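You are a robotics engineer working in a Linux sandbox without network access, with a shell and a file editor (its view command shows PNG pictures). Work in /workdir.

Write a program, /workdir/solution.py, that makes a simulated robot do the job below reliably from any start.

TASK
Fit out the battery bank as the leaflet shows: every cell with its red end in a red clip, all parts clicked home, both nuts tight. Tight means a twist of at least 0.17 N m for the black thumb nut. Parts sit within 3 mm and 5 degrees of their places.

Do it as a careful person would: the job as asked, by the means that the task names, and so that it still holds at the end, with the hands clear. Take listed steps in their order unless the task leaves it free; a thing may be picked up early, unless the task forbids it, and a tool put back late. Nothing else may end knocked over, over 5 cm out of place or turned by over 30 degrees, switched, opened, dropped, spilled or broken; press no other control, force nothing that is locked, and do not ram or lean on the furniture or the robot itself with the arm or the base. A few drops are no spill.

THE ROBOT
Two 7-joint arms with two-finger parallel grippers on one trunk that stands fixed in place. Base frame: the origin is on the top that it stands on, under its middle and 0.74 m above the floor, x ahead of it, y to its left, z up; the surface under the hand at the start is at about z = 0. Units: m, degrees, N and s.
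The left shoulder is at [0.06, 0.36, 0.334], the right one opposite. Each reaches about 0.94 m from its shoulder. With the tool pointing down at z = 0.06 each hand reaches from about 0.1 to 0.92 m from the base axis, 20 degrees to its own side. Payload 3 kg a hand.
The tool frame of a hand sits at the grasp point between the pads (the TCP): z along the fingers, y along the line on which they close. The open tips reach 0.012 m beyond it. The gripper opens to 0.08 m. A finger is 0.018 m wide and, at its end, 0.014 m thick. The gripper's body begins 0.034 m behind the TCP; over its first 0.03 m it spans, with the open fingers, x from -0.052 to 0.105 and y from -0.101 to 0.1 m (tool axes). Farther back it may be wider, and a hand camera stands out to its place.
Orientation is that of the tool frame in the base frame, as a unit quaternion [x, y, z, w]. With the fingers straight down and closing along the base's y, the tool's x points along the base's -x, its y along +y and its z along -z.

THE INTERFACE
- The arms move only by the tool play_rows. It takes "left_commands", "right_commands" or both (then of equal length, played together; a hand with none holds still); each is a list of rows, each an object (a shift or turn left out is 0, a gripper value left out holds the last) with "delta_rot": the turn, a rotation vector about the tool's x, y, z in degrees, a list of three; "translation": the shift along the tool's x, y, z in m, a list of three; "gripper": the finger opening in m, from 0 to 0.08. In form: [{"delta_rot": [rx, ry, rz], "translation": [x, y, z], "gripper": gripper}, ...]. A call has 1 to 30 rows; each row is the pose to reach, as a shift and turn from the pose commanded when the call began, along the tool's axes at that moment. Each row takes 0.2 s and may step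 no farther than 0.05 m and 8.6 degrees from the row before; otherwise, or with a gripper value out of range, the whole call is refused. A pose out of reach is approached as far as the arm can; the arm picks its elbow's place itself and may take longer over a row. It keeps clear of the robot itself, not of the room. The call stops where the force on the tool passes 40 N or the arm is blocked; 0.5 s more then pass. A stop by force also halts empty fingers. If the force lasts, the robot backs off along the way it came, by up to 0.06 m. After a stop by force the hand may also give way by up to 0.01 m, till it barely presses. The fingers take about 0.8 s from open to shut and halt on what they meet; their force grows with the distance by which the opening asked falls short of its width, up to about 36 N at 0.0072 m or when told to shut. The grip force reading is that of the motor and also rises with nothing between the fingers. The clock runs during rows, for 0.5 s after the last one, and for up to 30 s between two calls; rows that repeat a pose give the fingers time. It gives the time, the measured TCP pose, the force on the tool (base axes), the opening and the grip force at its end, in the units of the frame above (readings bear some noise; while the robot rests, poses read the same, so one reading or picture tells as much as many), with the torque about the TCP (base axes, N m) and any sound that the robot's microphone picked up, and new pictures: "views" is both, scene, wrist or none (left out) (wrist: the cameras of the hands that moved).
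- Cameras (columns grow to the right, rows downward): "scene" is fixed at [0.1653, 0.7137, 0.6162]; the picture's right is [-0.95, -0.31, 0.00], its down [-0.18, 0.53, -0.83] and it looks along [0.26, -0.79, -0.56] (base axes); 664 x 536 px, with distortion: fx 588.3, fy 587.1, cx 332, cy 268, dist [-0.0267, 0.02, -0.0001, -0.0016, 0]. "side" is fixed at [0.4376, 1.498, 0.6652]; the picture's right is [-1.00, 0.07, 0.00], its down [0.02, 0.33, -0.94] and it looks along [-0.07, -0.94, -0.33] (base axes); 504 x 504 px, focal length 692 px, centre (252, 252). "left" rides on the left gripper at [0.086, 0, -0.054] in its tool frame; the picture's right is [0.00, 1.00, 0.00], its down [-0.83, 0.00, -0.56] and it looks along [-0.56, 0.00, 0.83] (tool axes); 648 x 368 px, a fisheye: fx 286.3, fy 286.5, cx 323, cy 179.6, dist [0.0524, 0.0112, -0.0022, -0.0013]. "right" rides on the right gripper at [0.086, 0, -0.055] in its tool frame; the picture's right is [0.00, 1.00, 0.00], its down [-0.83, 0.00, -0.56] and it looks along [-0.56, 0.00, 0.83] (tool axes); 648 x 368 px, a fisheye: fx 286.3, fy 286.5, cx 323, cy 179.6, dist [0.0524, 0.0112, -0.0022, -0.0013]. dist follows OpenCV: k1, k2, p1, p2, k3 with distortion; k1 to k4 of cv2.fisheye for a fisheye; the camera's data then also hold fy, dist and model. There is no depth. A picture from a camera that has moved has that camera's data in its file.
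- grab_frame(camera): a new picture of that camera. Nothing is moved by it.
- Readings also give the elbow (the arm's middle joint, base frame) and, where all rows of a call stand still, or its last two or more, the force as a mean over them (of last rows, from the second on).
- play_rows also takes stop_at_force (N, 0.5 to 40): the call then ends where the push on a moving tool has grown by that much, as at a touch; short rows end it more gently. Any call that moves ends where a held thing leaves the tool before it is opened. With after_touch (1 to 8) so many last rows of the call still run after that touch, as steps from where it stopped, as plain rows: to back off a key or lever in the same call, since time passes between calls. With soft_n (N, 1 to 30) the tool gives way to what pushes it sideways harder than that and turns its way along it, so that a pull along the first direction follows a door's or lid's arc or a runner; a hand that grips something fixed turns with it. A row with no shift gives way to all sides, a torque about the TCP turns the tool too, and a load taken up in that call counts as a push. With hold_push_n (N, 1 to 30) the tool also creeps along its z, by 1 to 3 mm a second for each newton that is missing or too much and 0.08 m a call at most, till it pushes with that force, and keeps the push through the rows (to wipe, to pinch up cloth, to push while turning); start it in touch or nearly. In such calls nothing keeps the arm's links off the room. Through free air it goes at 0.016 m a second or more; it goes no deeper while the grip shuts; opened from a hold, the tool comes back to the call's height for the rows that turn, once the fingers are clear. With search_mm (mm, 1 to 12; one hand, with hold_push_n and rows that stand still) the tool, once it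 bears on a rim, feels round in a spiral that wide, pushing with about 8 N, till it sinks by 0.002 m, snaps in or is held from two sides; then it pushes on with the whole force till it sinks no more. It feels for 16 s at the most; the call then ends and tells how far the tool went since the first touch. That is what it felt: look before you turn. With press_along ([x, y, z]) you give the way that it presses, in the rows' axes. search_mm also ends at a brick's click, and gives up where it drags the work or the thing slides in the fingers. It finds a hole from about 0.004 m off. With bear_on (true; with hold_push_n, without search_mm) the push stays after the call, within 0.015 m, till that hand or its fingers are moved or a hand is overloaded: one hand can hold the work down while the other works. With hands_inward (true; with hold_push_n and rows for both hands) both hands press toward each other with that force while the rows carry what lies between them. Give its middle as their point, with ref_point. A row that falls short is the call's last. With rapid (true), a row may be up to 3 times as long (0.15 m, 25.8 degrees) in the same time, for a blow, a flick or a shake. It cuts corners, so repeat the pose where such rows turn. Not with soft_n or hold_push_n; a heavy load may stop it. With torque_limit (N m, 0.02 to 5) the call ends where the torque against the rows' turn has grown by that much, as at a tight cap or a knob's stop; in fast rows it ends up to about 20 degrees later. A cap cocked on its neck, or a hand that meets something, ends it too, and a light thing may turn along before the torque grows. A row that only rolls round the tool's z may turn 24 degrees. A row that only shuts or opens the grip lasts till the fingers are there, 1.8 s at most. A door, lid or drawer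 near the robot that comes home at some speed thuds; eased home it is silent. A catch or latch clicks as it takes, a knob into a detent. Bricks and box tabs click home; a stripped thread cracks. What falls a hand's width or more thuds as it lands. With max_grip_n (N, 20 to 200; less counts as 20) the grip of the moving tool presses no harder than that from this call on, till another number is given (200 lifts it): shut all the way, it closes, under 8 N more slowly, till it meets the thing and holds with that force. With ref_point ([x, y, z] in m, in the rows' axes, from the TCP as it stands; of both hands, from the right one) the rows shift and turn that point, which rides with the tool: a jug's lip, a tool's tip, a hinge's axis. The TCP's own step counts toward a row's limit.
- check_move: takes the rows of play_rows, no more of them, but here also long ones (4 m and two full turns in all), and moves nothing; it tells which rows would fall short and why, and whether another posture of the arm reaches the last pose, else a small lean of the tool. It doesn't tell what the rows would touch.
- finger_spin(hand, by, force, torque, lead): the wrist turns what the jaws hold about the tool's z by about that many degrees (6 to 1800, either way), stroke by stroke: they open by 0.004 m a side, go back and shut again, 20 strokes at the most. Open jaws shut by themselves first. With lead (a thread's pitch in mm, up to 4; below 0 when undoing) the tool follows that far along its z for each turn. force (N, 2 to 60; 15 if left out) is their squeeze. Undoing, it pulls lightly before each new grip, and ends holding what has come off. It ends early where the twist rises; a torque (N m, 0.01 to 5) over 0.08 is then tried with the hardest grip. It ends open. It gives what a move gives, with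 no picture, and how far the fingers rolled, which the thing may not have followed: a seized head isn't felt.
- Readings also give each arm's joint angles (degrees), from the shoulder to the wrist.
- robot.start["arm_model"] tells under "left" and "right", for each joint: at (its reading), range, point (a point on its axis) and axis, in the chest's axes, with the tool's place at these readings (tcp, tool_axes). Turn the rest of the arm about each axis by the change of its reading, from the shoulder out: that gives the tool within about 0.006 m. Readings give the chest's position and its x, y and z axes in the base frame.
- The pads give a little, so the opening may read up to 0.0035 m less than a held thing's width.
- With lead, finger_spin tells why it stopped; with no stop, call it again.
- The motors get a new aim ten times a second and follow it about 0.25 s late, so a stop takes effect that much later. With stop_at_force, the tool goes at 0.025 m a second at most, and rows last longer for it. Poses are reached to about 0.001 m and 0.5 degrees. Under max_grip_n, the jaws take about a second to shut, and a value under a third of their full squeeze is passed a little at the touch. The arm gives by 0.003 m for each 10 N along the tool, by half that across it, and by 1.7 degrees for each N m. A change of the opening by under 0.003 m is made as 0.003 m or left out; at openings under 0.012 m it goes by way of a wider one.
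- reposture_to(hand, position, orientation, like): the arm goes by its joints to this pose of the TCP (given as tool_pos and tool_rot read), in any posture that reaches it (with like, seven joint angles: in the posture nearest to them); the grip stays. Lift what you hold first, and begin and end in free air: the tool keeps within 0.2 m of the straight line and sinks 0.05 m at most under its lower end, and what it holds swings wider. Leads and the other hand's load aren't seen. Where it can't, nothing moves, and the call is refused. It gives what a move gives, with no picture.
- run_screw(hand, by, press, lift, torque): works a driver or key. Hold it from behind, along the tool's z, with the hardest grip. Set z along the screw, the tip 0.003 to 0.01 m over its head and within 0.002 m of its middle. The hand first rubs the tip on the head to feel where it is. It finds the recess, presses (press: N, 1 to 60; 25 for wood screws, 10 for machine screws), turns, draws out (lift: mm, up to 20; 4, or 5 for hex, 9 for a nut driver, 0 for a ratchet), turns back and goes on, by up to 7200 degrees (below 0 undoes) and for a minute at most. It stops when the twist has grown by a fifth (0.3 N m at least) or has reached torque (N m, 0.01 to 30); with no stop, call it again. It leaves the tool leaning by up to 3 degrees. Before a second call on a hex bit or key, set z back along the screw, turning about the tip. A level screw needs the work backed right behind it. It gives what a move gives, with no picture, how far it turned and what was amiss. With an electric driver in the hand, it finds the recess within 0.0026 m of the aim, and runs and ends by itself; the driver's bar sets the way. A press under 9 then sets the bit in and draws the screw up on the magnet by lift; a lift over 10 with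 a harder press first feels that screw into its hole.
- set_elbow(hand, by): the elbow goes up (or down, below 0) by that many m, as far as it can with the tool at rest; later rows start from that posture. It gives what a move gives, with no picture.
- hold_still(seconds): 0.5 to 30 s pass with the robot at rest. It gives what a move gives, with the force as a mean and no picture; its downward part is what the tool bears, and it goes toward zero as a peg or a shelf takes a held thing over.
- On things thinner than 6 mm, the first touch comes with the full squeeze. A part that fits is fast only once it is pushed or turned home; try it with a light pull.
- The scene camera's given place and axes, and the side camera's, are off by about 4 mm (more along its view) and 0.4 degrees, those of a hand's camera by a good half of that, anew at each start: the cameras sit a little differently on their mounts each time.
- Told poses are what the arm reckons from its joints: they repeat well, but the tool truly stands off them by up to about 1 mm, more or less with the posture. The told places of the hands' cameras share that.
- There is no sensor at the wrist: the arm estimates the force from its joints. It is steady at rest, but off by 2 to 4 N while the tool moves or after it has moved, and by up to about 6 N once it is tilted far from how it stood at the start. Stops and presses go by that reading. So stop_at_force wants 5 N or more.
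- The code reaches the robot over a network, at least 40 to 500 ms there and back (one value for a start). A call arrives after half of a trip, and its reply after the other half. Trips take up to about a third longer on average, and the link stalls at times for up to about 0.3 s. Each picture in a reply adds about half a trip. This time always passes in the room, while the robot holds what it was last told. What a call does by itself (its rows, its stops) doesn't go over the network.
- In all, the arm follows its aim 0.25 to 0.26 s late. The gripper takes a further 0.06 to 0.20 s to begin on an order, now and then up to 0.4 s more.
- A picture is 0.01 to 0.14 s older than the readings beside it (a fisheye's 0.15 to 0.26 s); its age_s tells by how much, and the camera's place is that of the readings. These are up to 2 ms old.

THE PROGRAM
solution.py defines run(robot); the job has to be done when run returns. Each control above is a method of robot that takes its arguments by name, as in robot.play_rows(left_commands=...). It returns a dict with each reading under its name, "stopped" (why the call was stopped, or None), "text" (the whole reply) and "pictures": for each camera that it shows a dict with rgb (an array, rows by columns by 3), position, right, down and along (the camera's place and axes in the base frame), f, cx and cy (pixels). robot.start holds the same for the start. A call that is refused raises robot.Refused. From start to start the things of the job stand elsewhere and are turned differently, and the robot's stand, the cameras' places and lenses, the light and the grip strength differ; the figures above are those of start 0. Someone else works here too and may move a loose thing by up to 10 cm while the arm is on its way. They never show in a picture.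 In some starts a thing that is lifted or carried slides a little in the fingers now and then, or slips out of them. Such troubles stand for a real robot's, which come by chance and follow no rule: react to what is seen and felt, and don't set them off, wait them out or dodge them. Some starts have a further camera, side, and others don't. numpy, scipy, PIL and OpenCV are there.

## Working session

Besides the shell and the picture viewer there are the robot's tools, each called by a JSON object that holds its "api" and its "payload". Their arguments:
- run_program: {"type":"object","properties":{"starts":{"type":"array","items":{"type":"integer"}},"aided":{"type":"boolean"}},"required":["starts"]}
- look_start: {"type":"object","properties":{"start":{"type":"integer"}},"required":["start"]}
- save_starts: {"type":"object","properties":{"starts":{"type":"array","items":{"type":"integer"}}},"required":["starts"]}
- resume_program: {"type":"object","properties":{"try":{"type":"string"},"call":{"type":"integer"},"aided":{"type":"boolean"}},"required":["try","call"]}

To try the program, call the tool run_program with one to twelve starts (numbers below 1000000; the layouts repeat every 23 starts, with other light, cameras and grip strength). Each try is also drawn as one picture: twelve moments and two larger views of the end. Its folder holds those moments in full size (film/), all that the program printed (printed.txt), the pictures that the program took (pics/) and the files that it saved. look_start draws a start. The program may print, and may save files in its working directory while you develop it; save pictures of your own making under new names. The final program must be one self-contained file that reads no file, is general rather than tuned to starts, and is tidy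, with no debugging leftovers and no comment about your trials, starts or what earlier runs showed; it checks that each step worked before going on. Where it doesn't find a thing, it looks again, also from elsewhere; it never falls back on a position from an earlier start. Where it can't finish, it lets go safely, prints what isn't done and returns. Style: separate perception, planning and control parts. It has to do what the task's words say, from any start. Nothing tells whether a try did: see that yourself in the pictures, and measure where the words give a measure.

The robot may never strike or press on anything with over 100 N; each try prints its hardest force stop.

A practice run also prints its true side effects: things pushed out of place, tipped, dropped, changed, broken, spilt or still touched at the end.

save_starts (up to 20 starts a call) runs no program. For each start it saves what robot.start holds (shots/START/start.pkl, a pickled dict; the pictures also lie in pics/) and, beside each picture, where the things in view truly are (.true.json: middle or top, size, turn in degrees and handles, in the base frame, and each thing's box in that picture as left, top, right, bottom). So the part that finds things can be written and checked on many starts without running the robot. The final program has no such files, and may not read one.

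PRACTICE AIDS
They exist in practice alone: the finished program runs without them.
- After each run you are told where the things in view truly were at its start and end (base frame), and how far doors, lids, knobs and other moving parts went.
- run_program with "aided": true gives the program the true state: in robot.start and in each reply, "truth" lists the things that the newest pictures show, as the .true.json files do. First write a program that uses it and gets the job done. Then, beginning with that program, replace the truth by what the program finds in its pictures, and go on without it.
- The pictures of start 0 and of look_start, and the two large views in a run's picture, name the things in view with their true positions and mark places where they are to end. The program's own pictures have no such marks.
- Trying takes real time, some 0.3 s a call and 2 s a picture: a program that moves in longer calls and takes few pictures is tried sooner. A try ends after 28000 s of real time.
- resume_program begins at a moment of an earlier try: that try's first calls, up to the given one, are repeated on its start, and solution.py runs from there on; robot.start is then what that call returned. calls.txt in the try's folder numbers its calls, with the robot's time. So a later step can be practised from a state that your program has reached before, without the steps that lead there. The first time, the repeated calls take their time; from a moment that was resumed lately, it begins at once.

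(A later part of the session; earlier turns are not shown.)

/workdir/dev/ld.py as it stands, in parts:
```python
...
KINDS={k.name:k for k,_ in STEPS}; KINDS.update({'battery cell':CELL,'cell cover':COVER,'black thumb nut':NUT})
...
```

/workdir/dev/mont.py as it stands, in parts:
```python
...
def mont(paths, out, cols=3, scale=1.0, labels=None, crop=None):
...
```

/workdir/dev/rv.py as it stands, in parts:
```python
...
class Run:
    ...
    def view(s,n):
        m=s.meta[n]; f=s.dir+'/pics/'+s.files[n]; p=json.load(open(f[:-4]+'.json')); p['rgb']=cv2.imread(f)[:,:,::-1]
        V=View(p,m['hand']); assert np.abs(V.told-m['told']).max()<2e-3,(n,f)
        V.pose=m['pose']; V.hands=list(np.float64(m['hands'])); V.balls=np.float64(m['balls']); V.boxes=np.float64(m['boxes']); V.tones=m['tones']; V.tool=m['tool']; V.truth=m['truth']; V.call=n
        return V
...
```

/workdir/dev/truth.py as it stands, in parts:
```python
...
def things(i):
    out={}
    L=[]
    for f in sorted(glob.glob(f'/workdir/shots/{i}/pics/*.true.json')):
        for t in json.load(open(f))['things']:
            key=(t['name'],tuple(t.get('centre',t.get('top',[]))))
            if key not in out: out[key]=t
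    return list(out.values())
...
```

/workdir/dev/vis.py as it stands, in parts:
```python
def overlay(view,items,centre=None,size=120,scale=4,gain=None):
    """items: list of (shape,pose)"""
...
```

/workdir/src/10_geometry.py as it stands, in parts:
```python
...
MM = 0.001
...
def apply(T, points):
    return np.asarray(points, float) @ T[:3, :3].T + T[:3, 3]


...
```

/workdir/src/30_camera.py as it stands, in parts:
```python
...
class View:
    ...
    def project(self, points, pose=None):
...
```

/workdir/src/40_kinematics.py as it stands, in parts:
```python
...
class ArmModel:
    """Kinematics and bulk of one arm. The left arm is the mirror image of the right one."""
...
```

```bash
cd /workdir; sed -n 372,520p runs/017_start16/log.txt | cut -c1-200
```

```text
=== step 13 yellow fuse call 380 t 586
  #381 588 repo r  p [ -54.7 -432.2  129.4] f [-1.   2.5  0. ] w 50.2 [-32  -2  35 165 125 -20 -68] 
  #383 592 repo r  p [ -19.3 -418.8   88. ] f [1.4 1.4 0.1] w 50.2 [ -97  -32   97  162   32   42 -110] 
  #385 596 repo r  p [ -42.8 -431.8  113.4] f [ 0.7  0.5 -1.2] w 50.2 [-106  -16  109  160  144  -12   19] 
inspect yellow fuse [ -49.9 -426.5    5.4] -> yellow fuse [ -51.1 -426.2    2.4] cr 1.10 lead 386 err [-0.2 -0.5 -2.6] tilt 90/90 1.9s view 386
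plan yellow fuse 8 None 0.2s
plan yellow fuse 8 None 0.2s
plan yellow fuse 8 None 0.2s
plan yellow fuse 8 None 0.2s
plan yellow fuse 8 None 0.2s
plan yellow fuse 8 None 0.2s
plan yellow fuse 0 None 0.0s
plan yellow fuse 0 None 0.0s
plan yellow fuse 8 None 0.2s
plan yellow fuse 0 None 0.0s
plan yellow fuse 8 None 0.2s
drag ('right', np.float64(0.0), array([ 48. , -19.9,   0. ])) 14.2s
  #387 613 play r {'grip': 0.0} p [ -42.7 -431.8  113.4] f [ 0.5  0.5 -1. ] w 0.0  {"right joints allow a turn about the tool's z of": [120.0, -270.0]}
  #388 615 repo r  p [ -50.9 -425.7   68.6] f [-1.   0.2  0.8] w 0.0 [-70  20  57 156 128 -21  81] 
last look yellow fuse view 389 [ 0.2  1.2 -0.2] 0.4 deg err [-0.   0.7 -2.8] tilt 90/90
  #390 619 play r {'stop_at_force': 6, 'n': 10, 'd': array([-0.4, -1.2, 55.7])} p [ -49.6 -425.    21.7] f [0.5 0.7 0.7] w 0.0  {'stopped': "stopped in row 7 (right hand): the force on the tool change
  #391 620 play r {'n': 2, 'd': array([ 0. , -0. ,  2.5])} p [ -49.7 -424.9   21.6] f [0.7 0.9 9.2] w 0.0  {"right joints allow a turn about the tool's z of": [80.0, -330.0]}
  #392 621 play r {'stop_at_force': 14, 'n': 11, 'd': array([ 48.2, -19.6,  -0.2])} p [ -41.1 -428.1   21.6] f [-0.9  0.3  0.2] w 0.0  {'stopped': 'stopped in row 4 (right hand): the force on the tool
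  #393 623 play r {'n': 5, 'd': array([ -0. ,   0.2, -50.1])} p [ -40.8 -427.7   71.9] f [ 0.  -0.2 -1.1] w 0.0  {"right joints allow a turn about the tool's z of": [80.0, -300.0]}
  #394 624 repo r  p [ -50.6 -395.8  104.8] f [-0.2  0.2 -0.6] w 0.0 [-54   2  52 160 145 -15  53] 
  #396 627 repo r  p [ 101.3 -387.7  181.7] f [-0.8  0.  -0.6] w 0.0 [-70 -32  73 163 112  26  -3] 
  #397 630 repo r  p [ -36.9 -417.8   92.8] f [ 0.2  1.  -0.2] w 0.0 [-87 -67  96 166  76  67 -56] 
  #399 632 repo r  p [ -27.5 -452.1   99.6] f [-0.5  1.  -0.1] w 0.0 [-101  -44   92  162   57   53  -99] 
inspect yellow fuse [ -42.6 -429.3    2.4] -> yellow fuse [ -43.3 -429.9    4. ] cr 1.14 lead 440 err [-0.4 -1.3 -1. ] tilt 90/90 2.2s view 400
plan yellow fuse 16 [('r', 29, 45, 15), ('l', 9, 19, 0)] 0.3s
  #401 634 play r {'grip': 45.0} p [ -27.6 -452.    99.5] f [-0.5  0.8 -0.2] w 45.1  {"right joints allow a turn about the tool's z of": [230.0, -140.0]}
  #402 638 repo r  p [  23.2 -427.7  200.1] f [-1.9  1.  -1. ] w 45.1 [-76 -51  68 162  47  57  12] 
  #403 640 repo r  p [ -40.  -428.3   66.5] f [-0.2  1.2 -0.5] w 45.1 [-94 -56 103 165  75  51  84] 
last look yellow fuse view 404 [-0.4  1.3 -0.6] 0.8 deg err [-0.9  0.1 -1.7] tilt 91/90
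  #405 644 play r {'stop_at_force': 8, 'n': 6, 'd': array([13.3, -1.7, 49.1])} p [ -40.5 -426.1   15.7] f [-0.6  0.9  0.1] w 45.1  {"right joints allow a turn about the tool's z of": [30.0, -350.0]}
  #406 645 play r {'grip': 0.0} p [ -40.6 -426.    15.7] f [-0.6  0.9  0.1] w 28.2  {"right joints allow a turn about the tool's z of": [30.0, -350.0]}
  #407 647 play r {'n': 7, 'd': array([-12.4,  -0.6, -48.4])} p [ -40.5 -425.6   65.1] f [ 0.5  0.4 -1.9] w 28.2  {"right joints allow a turn about the tool's z of": [30.0, -360.0]}
plan yellow fuse 1 [('r', 29, None, False), ('l', 9, 19, 0)] 0.1s
  #408 650 repo r  p [ -24.5 -439.9  160. ] f [-0.3  0.4 -0.2] w 28.2 [-93 -54  76 161  54  71  17] 
  #409 REFUSED reposture_to right it found no way there; nothing moved [ -46.  -41.   84.  152.  113.   73. -128.]
  #410 REFUSED reposture_to right it found no way there; nothing moved [ -46.  -41.   84.  152.  113.   73. -128.]
  #411 652 repo r  p [  27.7 -325.5  149.5] f [-0.6  0.9 -0.2] w 28.2 [-78 -47  74 164  74  72 -47] 
  #412 655 repo r  p [ 37.1  38.5 197.5] f [0.  0.9 1. ] w 28.2 [ -46  -39   84  152  112   71 -128] 
held yellow fuse view 413 [-0.7 -0.1 -0.6 -0.2 -0.5  0.1] cr 0.32 err [-1.3 -1.5 -1.3] tilt 52/52 0.0s
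  #414 656 play l {'grip': 20.0} p [ 24.1 406.6 490.8] f [-0.4  1.4  0.1] w 19.8  {"left joints allow a turn about the tool's z of": [290.0, -190.0]}
  #415 659 repo l  p [ 36.3  99.1 229.5] f [ 1.1 -0.1  1.4] w 19.8 [-14 -18  48 156  96  53 -41] 
last look yellow fuse view 416 [-0.2 -0.6  0.5] 0.8 deg err [-1.6 -1.2 -0.8] tilt 51/52
  #417 662 play l {'stop_at_force': 8, 'n': 6, 'd': array([ 0.7, -1.5, 49.2])} p [ 35.5  58.3 201.1] f [0.8 0.9 1.6] w 19.8  {"left joints allow a turn about the tool's z of": [160.0, -160.0]}
  #418 664 play l {'grip': 0.0} p [ 35.5  58.4 200.8] f [0.3 0.9 1.6] w 8.3  {"left joints allow a turn about the tool's z of": [160.0, -160.0]}
  #419 664 play r {'grip': 40.0} p [ 37.4  37.5 198.1] f [0.3 1.1 0.9] w 40.0  {"right joints allow a turn about the tool's z of": [250.0, -80.0]}
  #420 666 play r {'n': 6, 'd': array([  0.3,  -0.1, -50. ])} p [ 36.8  -2.4 228.1] f [ 0.6  3.1 -0.7] w 40.0  {"right joints allow a turn about the tool's z of": [240.0, -80.0]}
plan yellow fuse 1 [('l', 9, None, False), ('l', 9, 19, 0)] 0.0s
  #421 668 repo r  p [ 10.8 -47.2 191. ] f [1.4 2.9 1.4] w 40.0 [ -44  -15   65  160   96   74 -121] 
  #422 671 repo r  p [  23.8 -312.   491.9] f [-0.6  1.5 -0.7] w 40.0 [  1 -45   0 135   0  90 -45] 
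  #423 675 repo l  p [-87.6  79.   93. ] f [-0.5 -1.6 -0.4] w 8.3 [ 51   4   8 159  -1  17  60] 
held yellow fuse view 424 [ 0.3  0.   0.8 -0.   1.5  0. ] cr 0.21 err [-2.8  0.5 -2.8] tilt 2/1 0.0s
  #425 677 play l {'stop_at_force': 8, 'n': 3, 'd': array([-1.3,  0.4, 26.2])} p [-85.8  79.1  66.4] f [-0.7 -0.4 -0.8] w 8.3  {"left joints allow a turn about the tool's z of": [320.0, -110.0]}
  #426 679 play l {'stop_at_force': 8, 'n': 9, 'd': array([ 1. ,  0.4, 14.5])} p [-86.2  79.4  60.6] f [ 1.  -0.4  1.1] w 8.3  {'stopped': "stopped in row 6 (left hand): the force on the tool changed 
  #427 681 play l {'stop_at_force': 24, 'n': 12, 'd': array([ 0.6, -0. , 20.8])} p [-86.1  79.   60.2] f [ 0.8 -0.2 -0.9] w 8.3  {'stopped': "stopped in row 6 (left hand): the force on the tool change
  #428 683 play l {'stop_at_force': 32, 'n': 12, 'd': array([ 0.6, -0. , 20.4])} p [-86.9  79.4  59. ] f [ 1.2 -2.6  1.7] w 8.3  {'stopped': "stopped in row 9 (left hand): the force on the tool change
  #429 684 play l {'grip': 19.0} p [-85.6  79.7  58.6] f [-0.3 -0.9  0.3] w 19.2  {"left joints allow a turn about the tool's z of": [320.0, -110.0]}
  #430 686 play l {'n': 5, 'd': array([ -1.2,  -0. , -40. ])} p [-86.2  79.5  98.9] f [ 0.2 -0.4 -1.6] w 19.2  {"left joints allow a turn about the tool's z of": [270.0, -50.0]}
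confirm yellow fuse view 431 [-0.1  1.6  0.2  1.4  1.4 -2. ] err [-1.  30.9 -9. ] tilt 0/180 
=== step 14 green fuse call 431 t 686
  #432 688 repo l  p [-195.7 -120.8  103.5] f [ 0.6 -0.2  0.1] w 19.2 [ 66  20  13 131 -13  27  59] 
  #434 691 repo l  p [-169.9 -108.5   82.9] f [-1.7  0.  -1.6] w 19.2 [ 60  23  14 132  45  27 107] 
  #436 694 repo l  p [-29.2 -90.2 253.2] f [-1.7 -1.5 -0.8] w 19.2 [ 30   2  33 135 -14  26  45] 
  #437 696 repo l  p [-189.7 -136.7  120.6] f [ 1.4  0.2 -0.2] w 19.2 [ 14  39  59 131 -32  25 -10] 
inspect green fuse [-209.6 -124.9    7.5] -> green fuse [-210.7 -125.2    5. ] cr 1.11 lead 556 err [-0.  -0.2  0.1] tilt 92/90 2.8s view 438
plan green fuse 28 [('r', 29, 39, 13), ('l', 9, 19, 0)] 0.7s
  #439 700 repo l  p [121.7 153.2 253.9] f [-0.7 -0.7  0.5] w 19.2 [  8  -3  29 133 -16  57 -10] 
  #440 702 repo l  p [ 23.8 406.7 491. ] f [-0.9  0.1 -0.9] w 19.2 [  0 -45   0 135   0  90 -10] 
  #441 706 repo r  p [ 249.  -171.7  350. ] f [-0.1  1.4 -0.8] w 40.0 [ 60 -14 -41 137 -74  35 -95] 
  #442 709 repo r  p [  8.6 -31.6 177.4] f [0.9 1.8 0.1] w 40.0 [ 125   14  -86  140 -151  -18 -142] 
  #443 REFUSED reposture_to right it found no way there; nothing moved [ 145.   19.  -68.  162. -154.  -11. -123.]
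  #444 REFUSED reposture_to right it found no way there; nothing moved [ 145.   19.  -68.  162. -154.  -11. -123.]
  #445 REFUSED reposture_to right it found no way there; nothing moved [ 145.   19.  -68.  162. -154.  -11. -123.]
  #446 REFUSED reposture_to right it found no way there; nothing moved [ 145.   19.  -68.  162. -154.  -11. -123.]
  #447 712 repo r  p [ -79.4 -120.9   96.4] f [ 0.6  1.6 -0.6] w 40.0 [ 128   14  -90  159 -138   -9 -124] 
  #448 REFUSED reposture_to right it found no way there; nothing moved [ 145.   19.  -68.  162. -154.  -11. -123.]
  #449 714 repo r  p [-83.8 -77.8 131.5] f [-0.1  0.6 -1.5] w 40.0 [ 146    7 -116  161 -119  -17 -128] 
  #450 REFUSED reposture_to right it found no way there; nothing moved [ 145.   19.  -68.  162. -154.  -11. -123.]
  #451 715 repo r  p [-191.3  -76.8  126.7] f [0.5 0.7 0.2] w 40.0 [ 140    4  -95  160 -135  -24 -137] 
  #452 REFUSED reposture_to right it found no way there; nothing moved [ 145.   19.  -68.  162. -154.  -11. -123.]
  #453 REFUSED reposture_to right it found no way there; nothing moved [ 145.   19.  -68.  162. -154.  -11. -123.]
TROUBLE the right arm has no way to where it is needed
  #454 719 repo r  p [-200.7 -133.3  105. ] f [ 0.1  2.2 -0.5] w 40.0 [ 156   22  -91  162 -148  -24  -64] 
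  #456 722 repo r  p [ -4.9  88.1 223.3] f [-1.4  1.4 -1.5] w 40.0 [118  -4 -76 145 -97  -4 -65] 
  #457 724 repo r  p [-203.3 -118.5  100.7] f [ 0.5  0.2 -0.7] w 40.0 [130 -46 -93 166 -39  63 -23] 
  #459 728 repo r  p [-201.9 -126.7  129.2] f [-1.8  1.3 -2.9] w 40.0 [148 -51 -87 160 -48  89 -99] 
inspect green fuse [-210.7 -125.2    5. ] -> green fuse [-210.6 -124.6    3.1] cr 1.12 lead 579 err [ 0.   0.2 -1.9] tilt 90/90 2.3s view 460
plan green fuse 14 [('r', 29, 39, 15), ('l', 9, 19, 0)] 0.4s
  #461 732 repo r  p [ 74.   68.8 191.8] f [ 0.6  1.  -1.3] w 40.0 [ 149  -18 -102  142 -102   35 -106] 
  #462 734 repo r  p [ 93.5  26.2 367.5] f [-0.3  3.  -1.3] w 40.0 [ 154   20 -120  124 -153  -22 -114] 
  #463 736 repo r  p [-219.7 -106.7   87.3] f [0.7 0.4 0.7] w 40.0 [ 139    6  -78  164 -148  -12 -120] 
  #464 REFUSED reposture_to right it found no way there; nothing moved [ 127.   14.  -88.  165. -140.  -18. -129.]
  #465 738 repo r  p [-47.8 -80.2 145.7] f [-1.3  1.8 -1.2] w 40.0 [ 127   -5 -101  152 -141  -16 -120] 
  #466 REFUSED reposture_to right it found no way there; nothing moved [ 150.   21.  -71.  163. -153.  -10. -123.]
  #467 REFUSED reposture_to right it found no way there; nothing moved [ 150.   21.  -71.  163. -153.  -10. -123.]
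  #468 REFUSED reposture_to right it found no way there; nothing moved [ 150.   21.  -71.  163. -153.  -10. -123.]
  #469 742 repo r  p [  80.2 -155.1  195.1] f [-2.   1.5 -1.2] w 40.0 [ 130   16 -113  146 -144  -14 -117] 
  #470 REFUSED reposture_to right it found no way there; nothing moved [ 150.   21.  -71.  163. -153.  -10. -123.]
  #471 REFUSED reposture_to right it found no way there; nothing moved [ 150.   21.  -71.  163. -153.  -10. -123.]
  #472 744 repo r  p [ 76.5 -46.6 199.8] f [ 0.2  1.1 -1. ] w 40.0 [ 140   14 -105  144 -145    0 -117] 
  #473 REFUSED reposture_to right it found no way there; nothing moved [ 150.   21.  -71.  163. -153.  -10. -123.]
TROUBLE the right arm has no way to where it is needed
  #474 747 repo r  p [-200.7 -120.2  103.1] f [ 1.2  0.3 -0.6] w 40.0 [  95   -3  -44  165 -159  -13 -168] 
  #476 750 repo r  p [ 14.9  38.3 223. ] f [-2.   2.3 -0.4] w 40.0 [ 105  -17  -62  151 -128   17 -120] 
  #477 752 repo r  p [-207.3 -128.6   96.4] f [ 1.1  1.7 -0.2] w 40.0 [ 136   15  -81  162 -141  -24  -87] 
  #479 755 repo r  p [-213.4  -93.9  126.7] f [-0.1  1.  -0.5] w 40.0 [ 143  -10 -111  165 -136  -22  -20] 
inspect green fuse [-210.6 -124.6    3.1] -> green fuse [-210.3 -125.1    3.9] cr 1.18 lead 579 err [ 0.4 -0.2 -1. ] tilt 91/90 2.3s view 480
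plan green fuse 14 [('l', 29, 45, 16), ('r', 29, None, False), ('l', 9, 19, 0)] 0.8s
  #481 760 repo r  p [ 169.4 -174.   280. ] f [-0.6  2.3 -1.9] w 40.0 [ 68 -26 -53 150 -66  32 -21] 
  #482 762 repo r  p [  23.2 -311.7  491.6] f [-0.6 -0.3 -0.3] w 40.0 [  0 -45   0 135   0  90 -19] 
  #483 763 play l {'grip': 45.0} p [ 23.9 406.6 490.8] f [-0.7  0.  -1.7] w 45.1  {"left joints allow a turn about the tool's z of": [270.0, -200.0]}
  #484 766 repo l  p [ 68.8  78.6 323.4] f [-0.1 -0.8  0.4] w 45.1 [ 36  -9   4 130  12  63  22] 
  #485 769 repo l  p [-207.3 -125.9   66.2] f [-1.3 -1.3  0.8] w 45.1 [ 73  27   6 125  22  35  56] 
last look green fuse view 486 [-0.   0.2  0.1] 0.8 deg err [ 0.3 -0.  -0.9] tilt 91/90
  #487 772 play l {'stop_at_force': 8, 'n': 6, 'd': array([-13.3,  -0.3,  48.1])} p [-208.2 -125.7   15.9] f [ 0.1  0.4 -1.1] w 45.1  {"left joints allow a turn about the tool's z of": [20.0, -40.0]}
  #488 773 play l {'grip': 0.0} p [-208.3 -125.6   15.8] f [ 0.2  0.4 -1.2] w 28.2  {"left joints allow a turn about the tool's z of": [20.0, -40.0]}
  #489 775 play l {'n': 7, 'd': array([ 13.7,   0.3, -48.1])} p [-208.  -125.4   65.6] f [-1.3 -1.   0.1] w 28.2  {"left joints allow a turn about the tool's z of": [180.0, -40.0]}
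plan green fuse 1 None 0.1s
  #490 778 repo l  p [  27.7 -121.4  162.4] f [-1.  -1.6  0.4] w 28.2 [ 57  21   2 119   4  32 -13] 
  #491 782 repo l  p [ 152.4 -188.8   68.9] f [-2.3 -1.8 -0.9] w 28.2 [  47   54    9   76   -9   51 -166] 
  #492 786 play l {'stop_at_force': 7, 'n': 9, 'd': array([ 0.3, -0.2, 49.7])} p [ 153.2 -188.6   19.3] f [ 0.1 -0.9  1.6] w 28.2  {'stopped': "stopped in row 9 (left hand): the force on the tool chan
  #493 787 play l {'grip': 41.0} p [ 153.2 -188.6   19.2] f [ 0.2 -1.   1.7] w 41.0  {"left joints allow a turn about the tool's z of": [50.0, -310.0]}
  #494 789 play l {'n': 6, 'd': array([ -0.1,  -0.1, -50. ])} p [ 153.4 -188.5   68.9] f [ 0.  -0.3 -0.5] w 41.0  {"left joints allow a turn about the tool's z of": [50.0, -310.0]}
TROUBLE the green fuse could not be brought to its place as it was held
  #495 790 repo l  p [ 151.3 -163.1  119.4] f [-1.  -2.4 -1.3] w 41.0 [  52   50    7   73  -26   68 -173] 
  #497 794 repo l  p [ 150.1 -192.8  111.1] f [-0.5  1.1 -0.4] w 41.0 [ 53  47   1  82   2  46 -80] 
  #499 798 repo l  p [ 138.6 -200.3   94.1] f [ 0.8  0.4 -1.2] w 41.0 [62 49 -7 81  0 47 28] 
inspect green fuse [ 153.5 -187.7    7.2] -> green fuse [ 155.3 -189.5    4.7] cr 1.09 lead 586 err [ 0.6 -0.4 -0.1] tilt 92/90 1.8s view 500
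plan green fuse 24 [('l', 29, 45, 17), ('r', 9, None, False), ('l', 29, 39, 0)] 1.2s
  #501 801 play l {'grip': 45.0} p [ 138.9 -200.1   94.1] f [ 0.8  0.3 -1. ] w 45.1  {"left joints allow a turn about the tool's z of": [260.0, -110.0]}
  #502 802 repo l  p [ 152.9 -187.1   65. ] f [ 0.2 -1.1 -0.3] w 45.1 [57 48 -4 93  0 23  9] 
last look green fuse view 503 [ 0.   0.3 -0.4] 2.2 deg err [ 0.5 -0.2 -0.3] tilt 90/90
  #504 806 play l {'stop_at_force': 8, 'n': 6, 'd': array([13.8, -1.2, 47.6])} p [ 151.8 -188.2   15.8] f [ 0.5 -0.3  0.3] w 45.1  {"left joints allow a turn about the tool's z of": [250.0, -140.0]}
  #505 807 play l {'grip': 0.0} p [ 151.7 -188.3   16.1] f [ 0.5 -0.2  1.1] w 28.2  {"left joints allow a turn about the tool's z of": [250.0, -140.0]}
  #506 809 play l {'n': 7, 'd': array([-12.9,   0.6, -48.3])} p [ 152.2 -188.2   65.1] f [ 0.6 -0.6 -0.9] w 28.2  {"left joints allow a turn about the tool's z of": [250.0, -140.0]}
plan green fuse 1 [('l', 29, None, False), ('r', 9, None, False), ('l', 29, 39, 0)] 0.3s
  #507 814 repo l  p [ 36.2  56.3 196.8] f [-1.1 -3.4  0.4] w 28.2 [  44   -2   -3  150  100   37 -138] 
held green fuse view 508 [-0.9  0.4  0.3 -0.1  0.9 -0.2] cr 0.33 err [ 0.4 -0.8  1.2] tilt 126/127 0.0s
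  #509 815 play r {'grip': 20.0} p [  23.6 -312.1  491.8] f [ 0.   0.1 -1. ] w 20.2  {"right joints allow a turn about the tool's z of": [210.0, -270.0]}
  #510 818 repo r  p [ 258.3 -265.2  304.5] f [-1.9  0.5 -0.1] w 20.2 [-20  -7  28 138 -58  32 -34] 
  #511 819 repo r  p [ 201.7 -106.8  197.1] f [0.  0.3 0.1] w 20.2 [-32  10  44 140 -84   1 -43] 
  #512 821 repo r  p [ 37.2  -5.4 231.6] f [2.  0.8 0.2] w 20.2 [ -45   28   61  142 -112  -29  -52] 
last look green fuse view 513 [0.7 1.1 0. ] 0.9 deg err [1.1 0.2 1.2] tilt 127/127
  #514 824 play r {'stop_at_force': 8, 'n': 6, 'd': array([ 0.9, -0.1, 50.3])} p [ 38.3  34.6 201.3] f [0.7 2.2 1.4] w 20.2  {"right joints allow a turn about the tool's z of": [190.0, -200.0]}
  #515 825 play r {'grip': 0.0} p [ 38.6  34.1 200.5] f [0.6 1.  1.6] w 8.0  {"right joints allow a turn about the tool's z of": [190.0, -200.0]}
```

```bash
cd /workdir; cat dev/vis.py dev/mont.py; grep -n "^held" runs/017_start16/log.txt | cut -c1-150; sed -n 585,700p runs/017_start16/log.txt | grep -v "repo" | cut -c1-170 | head -60
```

```text
def overlay(view,items,centre=None,size=120,scale=4,gain=None):
    """items: list of (shape,pose)"""
    if centre is None: centre=view.project(apply(items[0][1],items[0][0].corners.mean(0)))
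    x0,y0=np.round(centre-size/2).astype(int)
    im=cv2.warpAffine(view.rgb[:,:,::-1],np.array([[scale,0,-x0*scale],[0,scale,-y0*scale]],float),(size*scale,size*scale),flags=cv2.INTER_CUBIC)
    g=gain or min(3,200/max(np.percentile(im,97),1))
    im=np.ascontiguousarray(np.clip(im*g,0,255).astype(np.uint8))
    for shape,pose in items:
        i,_,px,n,o=edge_samples(view,shape,pose)
        for p,oo in zip(px,o):
            q=(p-[x0,y0])*scale
            cv2.circle(im,(int(q[0]*8),int(q[1]*8)),8,(0,255,0) if oo else (255,255,0),-1,cv2.LINE_AA,3)
    return im
import cv2, numpy as np, sys
def mont(paths, out, cols=3, scale=1.0, labels=None, crop=None):
    ims=[]
    for i,p in enumerate(paths):
        im=cv2.imread(p) if isinstance(p,str) else p
        if crop: im=im[crop[1]:crop[3],crop[0]:crop[2]]
        if scale!=1: im=cv2.resize(im,None,fx=scale,fy=scale,interpolation=cv2.INTER_CUBIC if scale>1 else cv2.INTER_AREA)
        im=im.copy()
        if labels: cv2.putText(im,str(labels[i]),(4,18),0,0.6,(0,255,255),2)
        ims.append(im)
    h=max(i.shape[0] for i in ims); w=max(i.shape[1] for i in ims)
    rows=(len(ims)+cols-1)//cols
    M=np.zeros((rows*h,cols*w,3),np.uint8)
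    for i,im in enumerate(ims):
        M[(i//cols)*h:(i//cols)*h+im.shape[0],(i%cols)*w:(i%cols)*w+im.shape[1]]=im
    cv2.imwrite(out,M)
280:held purple relay view 293 [-0.3  0.4 -0.3 -0.2 -0.5 -0.1] cr 1.16 err [0.2 0.4 1.2] tilt 68/68 0.0s
296:held purple relay view 308 [-0.2 -0.6  0.5  0.3 -2.4 -0.3] cr 0.92 err [-2.4  0.3 -1.8] tilt 2/1 0.0s
320:held volt meter view 331 [ 0.4  0.  -0.4 -0.1  2.   0. ] cr -0.01 err [-1.   0.   0.2] tilt 54/54 0.0s
333:held volt meter view 343 [-0.2  0.6 -0.8 -0.7 -0.5  0.3] cr -0.16 err [ 0.4  0.  -0.7] tilt 1/3 0.0s
363:held charging module view 372 [-0.  -0.2 -0.   0.   3.9  0. ] cr 0.18 err [-3.1 -2.3 -0.6] tilt 4/6 0.0s
415:held yellow fuse view 413 [-0.7 -0.1 -0.6 -0.2 -0.5  0.1] cr 0.32 err [-1.3 -1.5 -1.3] tilt 52/52 0.0s
427:held yellow fuse view 424 [ 0.3  0.   0.8 -0.   1.5  0. ] cr 0.21 err [-2.8  0.5 -2.8] tilt 2/1 0.0s
513:held green fuse view 508 [-0.9  0.4  0.3 -0.1  0.9 -0.2] cr 0.33 err [ 0.4 -0.8  1.2] tilt 126/127 0.0s
529:held green fuse view 523 [-0.5 -0.5 -0.1 -0.3 -1.4 -0.1] cr 0.48 err [-2.8 -0.7 -0.8] tilt 90/90 0.0s
540:held green fuse view 533 [ 0.4  0.   0.2 -0.1  1.1 -0. ] cr 0.32 err [-0.1  1.6 -0.5] tilt 1/1 0.0s
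546:held green fuse view 537 [-0.3  0.1  0.4 -0.2 -2.3  0. ] cr 0.45 err [ 1.2  0.1 -1.3] tilt 3/1 0.0s
552:held green fuse view 541 [ 0.1  0.  -0.2 -0.2 -2.   0. ] cr 0.46 err [ 0.1 -0.3 -1.7] tilt 2/1 0.0s
558:held green fuse view 545 [ 0.2 -0.   0.2 -0.1  0.5 -0. ] cr 0.33 err [ 0.9  0.8 -1.4] tilt 1/3 0.0s
564:held green fuse view 549 [-0.4 -0.1  0.1 -0.  -1.3 -0. ] cr 0.41 err [ 1.1  0.  -2. ] tilt 1/3 0.0s
760:held blue fuse view 740 [ 0.1 -0.1  0.7 -0.4  2.4  0.3] cr 0.24 err [ 0.3 -1.   0.7] tilt 125/126 0.0s
773:held blue fuse view 752 [-0.1 -0.3  0.5  0.1 -0.2 -0.3] cr 0.77 err [ 0.6  0.8 -0.4] tilt 90/90 0.0s
784:held blue fuse view 762 [-1.1  0.4 -0.1 -0.4  0.2 -0. ] cr 0.97 err [ 1.2 -1.2  0.3] tilt 1/1 0.0s
819:held isolator link view 796 [ 0.4  0.3  0.6 -0.1 -0.5  0.1] cr -0.39 err [ 0.8 -0.6 -0.6] tilt 52/57 0.0s
834:held isolator link view 810 [ 0.2  0.2 -0.3 -0.4 -1.7  0.1] cr 0.88 err [ 0.5 -1.  -1.1] tilt 2/2 0.0s
TROUBLE the right arm has no way to where it is needed
inspect orange fuse [-188.9 -383.1    4.6] -> orange fuse [-187.1 -383.2    4.2] cr 1.27 lead 622 err [ 1.3 -0.4 -0.8] tilt 90/90 2.6s view 584
plan orange fuse 24 None 0.1s
plan orange fuse 24 [('r', 29, 45, 15), ('l', 9, 19, 0)] 0.4s
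drag ('right', np.float64(45.0), array([189.3, -50.7,   0. ])) 1.5s
  #585 934 play r {'grip': 0.0} p [-161.5 -245.   112.6] f [ 0.2 -1.5  0.3] w 0.0  {"right joints allow a turn about the tool's z of": [130.0, -200.0]}
last look orange fuse view 588 [-1.8  0.  -0.1] 0.4 deg err [-0.4 -0.3 -0.9] tilt 91/90
  #589 941 play r {'stop_at_force': 6, 'n': 10, 'd': array([-38.7,  -0.9,  40.4])} p [-185.2 -383.8   51.5] f [0.6 0.  1.8] w 0.0  {'right hand out of reach, approached a
  #590 942 play r {'n': 2, 'd': array([ 15.4,   0.4, -16. ])} p [-184.5 -384.2   73.3] f [ 1.7  0.1 -0.7] w 0.0  {"right joints allow a turn about the tool's z of": [70.0
TROUBLE the right hand did not come to rest on the orange fuse
inspect orange fuse [-187.1 -383.2    4.2] -> orange fuse [-188.9 -382.6    4.1] cr 1.32 lead 630 err [-0.4  0.2 -0.9] tilt 91/90 2.6s view 596
plan orange fuse 16 [('r', 29, 45, 14), ('l', 9, 19, 0)] 0.2s
  #597 953 play r {'grip': 45.0} p [-122.5 -363.6  143.8] f [1.1 0.4 1.4] w 44.8  {"right joints allow a turn about the tool's z of": [140.0, -250.0]}
TROUBLE the right arm has no way to where it is needed
inspect orange fuse [-188.9 -382.6    4.1] -> orange fuse [-188.4 -383.2    4.6] cr 1.27 lead 615 err [ 0.  -0.4 -0.3] tilt 92/90 2.5s view 621
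plan orange fuse 30 None 0.1s
drag None 7.1s
TROUBLE no hand gets at the orange fuse
inspect orange fuse [-188.4 -383.2    4.6] -> orange fuse [-189.2 -383.     3.6] cr 1.36 lead 674 err [-0.7 -0.2 -1.4] tilt 90/90 2.5s view 627
plan orange fuse 16 [('r', 29, 45, 15), ('l', 9, 19, 0)] 0.2s
TROUBLE the right arm has no way to where it is needed
inspect orange fuse [-189.2 -383.     3.6] -> orange fuse [-188.8 -383.3    4.4] cr 1.28 lead 602 err [-0.3 -0.5 -0.5] tilt 91/90 2.8s view 649
plan orange fuse 30 [('r', 29, 45, 14), ('l', 9, 19, 0)] 0.2s
TROUBLE the right arm has no way to where it is needed
inspect orange fuse [-188.8 -383.3    4.4] -> orange fuse [-188.8 -383.1    3.6] cr 1.32 lead 648 err [-0.4 -0.3 -1.2] tilt 92/90 2.7s view 669
plan orange fuse 16 [('r', 29, 45, 13), ('l', 9, 19, 0)] 0.2s
```

```bash
cd /workdir/dev; export OMP_NUM_THREADS=1 OPENBLAS_NUM_THREADS=1; cat > v5.py <<'EOF'
from rv import *
R=Run(sys.argv[1]); want=[int(x) for x in sys.argv[2].split(',')]; ims=[];L=[]
for n in want:
    V=R.view(n); c=V.project(apply(V.tool,[0,0,0.008]))
    ims.append(overlay(V,[],centre=c,size=200,scale=2)); L.append(n)
    im=ims[-1]; x0,y0=np.round(c-100).astype(int)
    for z in np.arange(-20,30,2):
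        q=(V.project(apply(V.tool,[0.009,0,z*MM]))-[x0,y0])*2; cv2.circle(im,(int(q[0]),int(q[1])),1,(0,255,0),-1)
mont(ims,'../view/a.png',cols=4,labels=L)
EOF
python v5.py 017_start16 308,343,372,413,424,523,533,752,762,796,810,293
```

```text
(no output)
```

View /workdir/view/a.png

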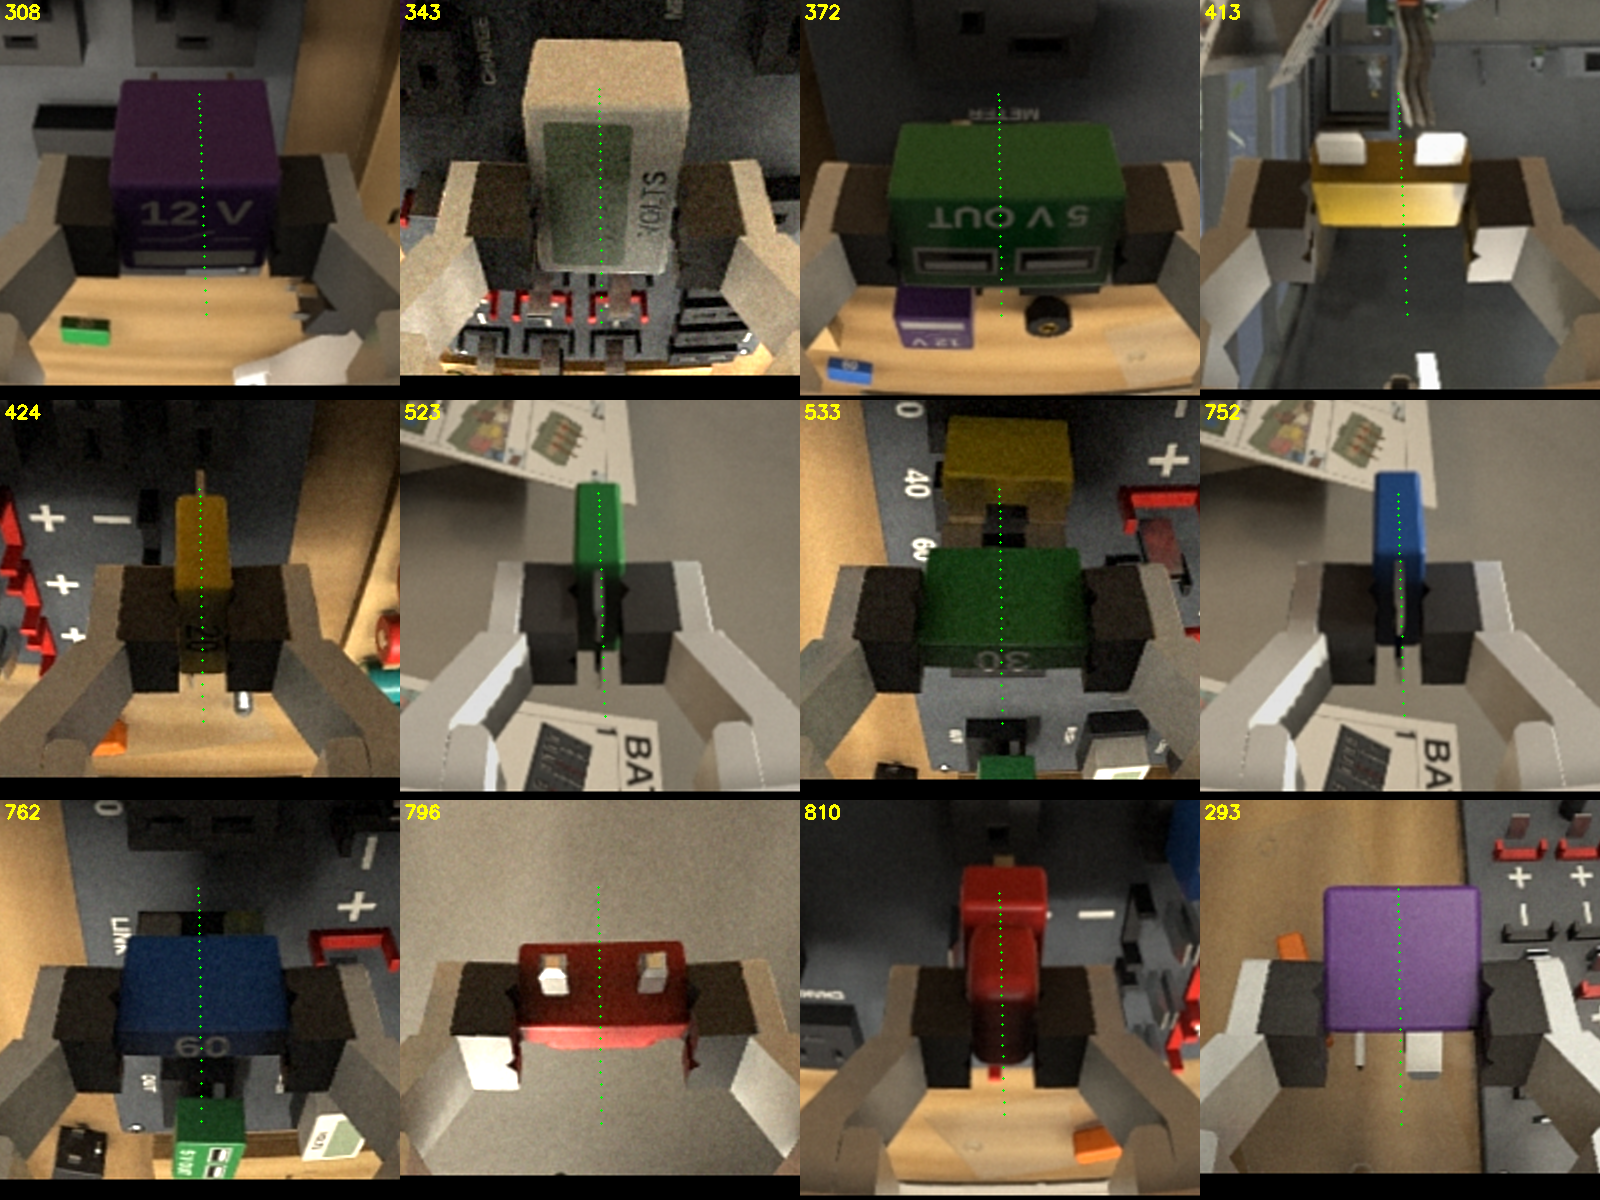

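```bash
cd /workdir/dev; export OMP_NUM_THREADS=1 OPENBLAS_NUM_THREADS=1; cat truth.py off.py feas.py x.py xb.sh; python - <<'EOF'
from ld import *
for i in range(23):
    s=load_start(i); m=ArmModel(s,'right'); out=[]
    for t in things(i):
        c=np.array(t['centre']); d=c[:2]-m.shoulder[:2]
        if np.linalg.norm(d)<0.2 and t['name'] in KINDS: out.append('%s(%d,%d|%d)'%(t['name'],*(d*1000),np.linalg.norm(d)*1000))
    print(i,(np.array(true_board(i))[:2]*1000).round() if np.ndim(true_board(i))==1 else (true_board(i)[:2,3]*1000).round(),' '.join(out))
EOF
```

```text
import json,glob
def things(i):
    out={}
    L=[]
    for f in sorted(glob.glob(f'/workdir/shots/{i}/pics/*.true.json')):
        for t in json.load(open(f))['things']:
            key=(t['name'],tuple(t.get('centre',t.get('top',[]))))
            if key not in out: out[key]=t
    return list(out.values())
if __name__=='__main__':
    for i in range(23):
        print('---',i)
        for t in sorted(things(i),key=lambda t:t['name']):
            print('  ',t['name'][:14],t.get('centre'),t['yaw'],t['tilt'],{k:v for k,v in t.items() if k not in('name','centre','yaw','tilt','size','box','foot_top_z')} or '', end=';')
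        print()
from truth import things
import numpy as np, pickle
def board(i):
    c=[t['centre'] for t in things(i) if t['name']=='battery cell' and t['tilt']==4 and t['centre'][2]>0.017]
    y=c[0][1]-0.245+0.0521
    return np.array([0.3427-(0.05 if i in(2,10) else 0),y,0])
def start(i): return pickle.load(open(f'/workdir/shots/{i}/start.pkl','rb'))
from ld import *
def world(i):
    B=pickle.load(open(f'cal/{i}.pkl','rb'))[0]; bench=make_bench(i,B); P=pickle.load(open(f'cal/p{i}.pkl','rb'))
    for n,T in P.items(): bench.loose.append(Thing(KINDS[n],T))
    S=pickle.load(open(f'cal/s{i}.pkl','rb'))
    for t in data(i)['truth']:
        k=KINDS[t['name']]; c=np.array(t['centre']); a=np.radians(t['yaw']); d=np.array([np.cos(a),np.sin(a),0])
        if k is COVER: bench.loose.append(Thing(k,aimed(c*[1,1,0],EZ,d)))
        if k is CELL:
            m=[T for n,T,cr in S if n=='cell' and np.linalg.norm(T[:3,3]-c)<0.012]
            if m and m[0][:3,1]@d>0: d=-d
            bench.loose.append(Thing(k,aimed(c,EZ,-d+(0 if not m or abs(m[0][2,1])<0.1 else EZ*m[0][2,1]))))
    for n,T,cr in S:
        if n=='nut' and cr>0.5: bench.loose.append(Thing(NUT,frame(apply(T,NUT.middle)*[1,1,0])))
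    return bench
def study(i):
    bench=world(i); out=[]
    for kind,pl in STEPS:
        place=bench.board@shift(*np.array(pl)*MM); mine=[l for l in bench.loose if l.kind is kind]
        t0=time.time(); res='NONE'; l=None
        for l in mine:
            P=Planner(_M,bench.obstacles(l),{h:READY for h in HANDS},kind,place)
            pk=P.picks(l.pose); holds,meet=P.plan(pk)
            if holds: res=''.join(h.hand[0] for h in (holds if meet else holds[:1]))+'%d/%d'%(lean_of(holds[0].tool),lean_of(holds[-1].tool)); break
            else: res='XXX(p%d,%d s%d @%s)'%(len(pk),sum(P.reaches(h) for h in pk[:400]),sum(P.reaches(h) for h in P.seat_holds[:200]),(l.spot[:2]*1000).round().astype(int))
        bench.loose=[x for x in bench.loose if x is not l]; bench.seated.append(Thing(kind,place))
        out.append('%s:%s%s'%(kind.name[:2]+kind.name.split()[-1][:1],res,'[%.0f]'%(time.time()-t0) if time.time()-t0>5 else ''))
    print(i,' '.join(o[4:] if o[:3]=='cec' else o for o in out),flush=True)
from ld import _M
if __name__=='__main__':
    for i in map(int,sys.argv[1:]): study(i)

np.set_printoptions(precision=4,suppress=True,linewidth=200)
class X:
    def __init__(s,robot,hand):
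        s.r=robot; s.h=hand; s.m=ArmModel(robot.start,hand) if 'arm_model' in robot.start else ArmModel(START0,hand); s.read(robot.start); s.cmd=s.pose.copy()
    def read(s,r):
        s.last=r; h=s.h
        s.pose=frame(r[h+'_tool_pos'],Rotation.from_quat(r[h+'_tool_rot']).as_matrix()); s.q=np.array(r[h+'_joint angles']); s.w=r[h+'_width']; s.f=np.array(r[h+'_ft_force'])
    def say(s,tag):
        r=s.last; h=s.h
        extra={k:v for k,v in r.items() if not k.startswith(('left_','right_','chest')) and k not in('text','pictures','truth','time','stopped')}
        print(tag,'t',r['time'],'p',(s.pose[:3,3]*1000).round(1),'f',s.f,'w',s.w,'g',r[h+'_gripper_force'],'stop',r['stopped'],extra or '')
    def play(s,rows,**k):
        s.read(s.r.play_rows(**{s.h+'_commands':rows},**k))
    def line(s,T,g=None,step=0.03,extra=0,**k):
        d=untwist(inv(s.cmd)@T); n=int(max(1,np.ceil(np.linalg.norm(d[:3])/step),np.ceil(np.degrees(np.linalg.norm(d[3:]))/8)))
        rows=[dict(translation=[float(x) for x in d[:3]*min(1,i/n)],delta_rot=[float(x) for x in np.degrees(d[3:])*min(1,i/n)],**({} if g is None else {'gripper':g})) for i in range(1,n+1+extra)]
        s.play(rows,**k)
        s.cmd=s.pose.copy() if s.last['stopped'] or 'hold_push_n' in k else T.copy()
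    def grip(s,g,**k): s.play([dict(gripper=g)],**k)
    def best(s,T):
        c=s.m.postures(T,1.5,5); 
        if not len(c): return None
        return c[np.argmin(np.abs(c-s.q).sum(1)+2*np.abs(c[:,2])-3*np.minimum(s.m.spare(c),30))]
    def joint(s,q):
        T=s.m.tool(q)
        s.read(s.r.reposture_to(hand=s.h,position=[float(x) for x in T[:3,3]],orientation=[float(x) for x in Rotation.from_matrix(T[:3,:3]).as_quat()],like=[float(x) for x in q])); s.cmd=T
    def shot(s,name,cam=None):
        r=s.r.grab_frame(camera=cam or s.h); r['pose']=s.pose; pickle.dump(r,open(name+'.pkl','wb')); return r
def down(p,yaw=0,pitch=0): return frame(p)@turn(EZ,yaw)@turn(EY,180+pitch)
B=np.array([0.3427,0.0521,0])
def Bp(x,y,z): return B+np.array([x,y,z])*MM
START0={'arm_model': {'left': {'range': [[-164.0, 164.0], [-99.0, 99.0], [-164.0, 164.0], [6.0, 174.0], [-164.0, 164.0], [-33.0, 179.0], [-209.0, 119.0]], 'point': [[0.06, 0.36, 0.0], [0.06, 0.36, 0.0], [0.0981, 0.349, 0.3135], [0.1746, 0.32, 0.3032], [0.5162, 0.1895, 0.1598], [0.5162, 0.1895, 0.1598], [0.5983, 0.1578, 0.0528]]}, 'right': {'range': [[-164.0, 164.0], [-99.0, 99.0], [-164.0, 164.0], [6.0, 174.0], [-164.0, 164.0], [-33.0, 179.0], [-209.0, 119.0]], 'point': [[0.06, -0.36, 0.0], [0.06, -0.36, 0.0], [0.0684, -0.3593, 0.3159], [0.15, -0.3474, 0.3137], [0.5211, -0.2932, 0.1969], [0.5211, -0.2932, 0.1969], [0.608, -0.2804, 0.0898]]}}, 'chest position': [-0.0001, -0.0001, 0.3338]}
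#!/bin/bash
cd /workdir; cat dev/head.py src/[1-8]*.py $1 > solution.py
0 [343.  52.] charging module(102,103|145)
1 [343. -48.] isolator link(143,-47|150)
2 [ 293. -298.] 
3 [ 343. -348.] green fuse(87,-79|118)
4 [ 343. -248.] yellow fuse(132,5|132) black relay(111,-92|144)
5 [343.  52.] 
6 [343.  52.] 
7 [ 343. -248.] purple relay(119,-55|131)
8 [ 343. -348.] green fuse(9,-193|194) black relay(134,-102|168) battery cell(59,151|162)
9 [ 343. -448.] orange fuse(102,-89|135) battery cell(149,119|191)
10 [ 293. -398.] purple relay(37,-134|139) battery cell(79,141|161)
11 [343.  52.] orange fuse(55,149|158)
12 [343. -48.] yellow fuse(40,152|158) orange fuse(39,-111|117)
13 [343. -48.] orange fuse(139,-78|160) charging module(126,138|187)
14 [ 343. -448.] 
15 [343.  52.] orange fuse(35,140|145) black relay(145,-57|155)
16 [343. -48.] green fuse(68,187|199) orange fuse(101,-71|123) black relay(131,57|142) purple relay(107,120|160)
17 [ 343. -448.] purple relay(97,-113|149) battery cell(119,106|159)
18 [343.  52.] yellow fuse(123,49|133) black relay(127,129|182)
19 [343. -48.] purple relay(92,-106|140) isolator link(155,78|173)
20 [343.  52.] green fuse(105,146|179)
21 [ 343. -348.] yellow fuse(93,-87|127)
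22 [343. -48.] green fuse(-5,120|120) black relay(114,-97|150)
```

```bash
cd /workdir; grep -h "out of reach" runs/01[5-7]*/log.txt | cut -c1-420 | head -5; grep -rh -i "check_move\|would fall\|falls short" runs/*/printed.txt | cut -c1-400 | head -8
```

```text
  #589 941 play r {'stop_at_force': 6, 'n': 10, 'd': array([-38.7,  -0.9,  40.4])} p [-185.2 -383.8   51.5] f [0.6 0.  1.8] w 0.0  {'right hand out of reach, approached as far as the arm can': "row 3 (row 3: the arm would meet the robot's body; short by 0.012 m and 0.0 degrees)", "right joints allow a turn about the tool's z of": [0.0, -40.0]}
{'stopped': None, 'text': 'right hand would fall short: row 1 (row 1: joint 4 at its end (1 is at the shoulder); short by 0.169 m and 45.0 degrees; no clear posture reaches the last pose from here)', 'right hand would fall short': 'row 1 (row 1: joint 4 at its end (1 is at the shoulder); short by 0.169 m and 45.0 degrees; no clear posture reaches the last pose from here)', 'pictures': {}}
```

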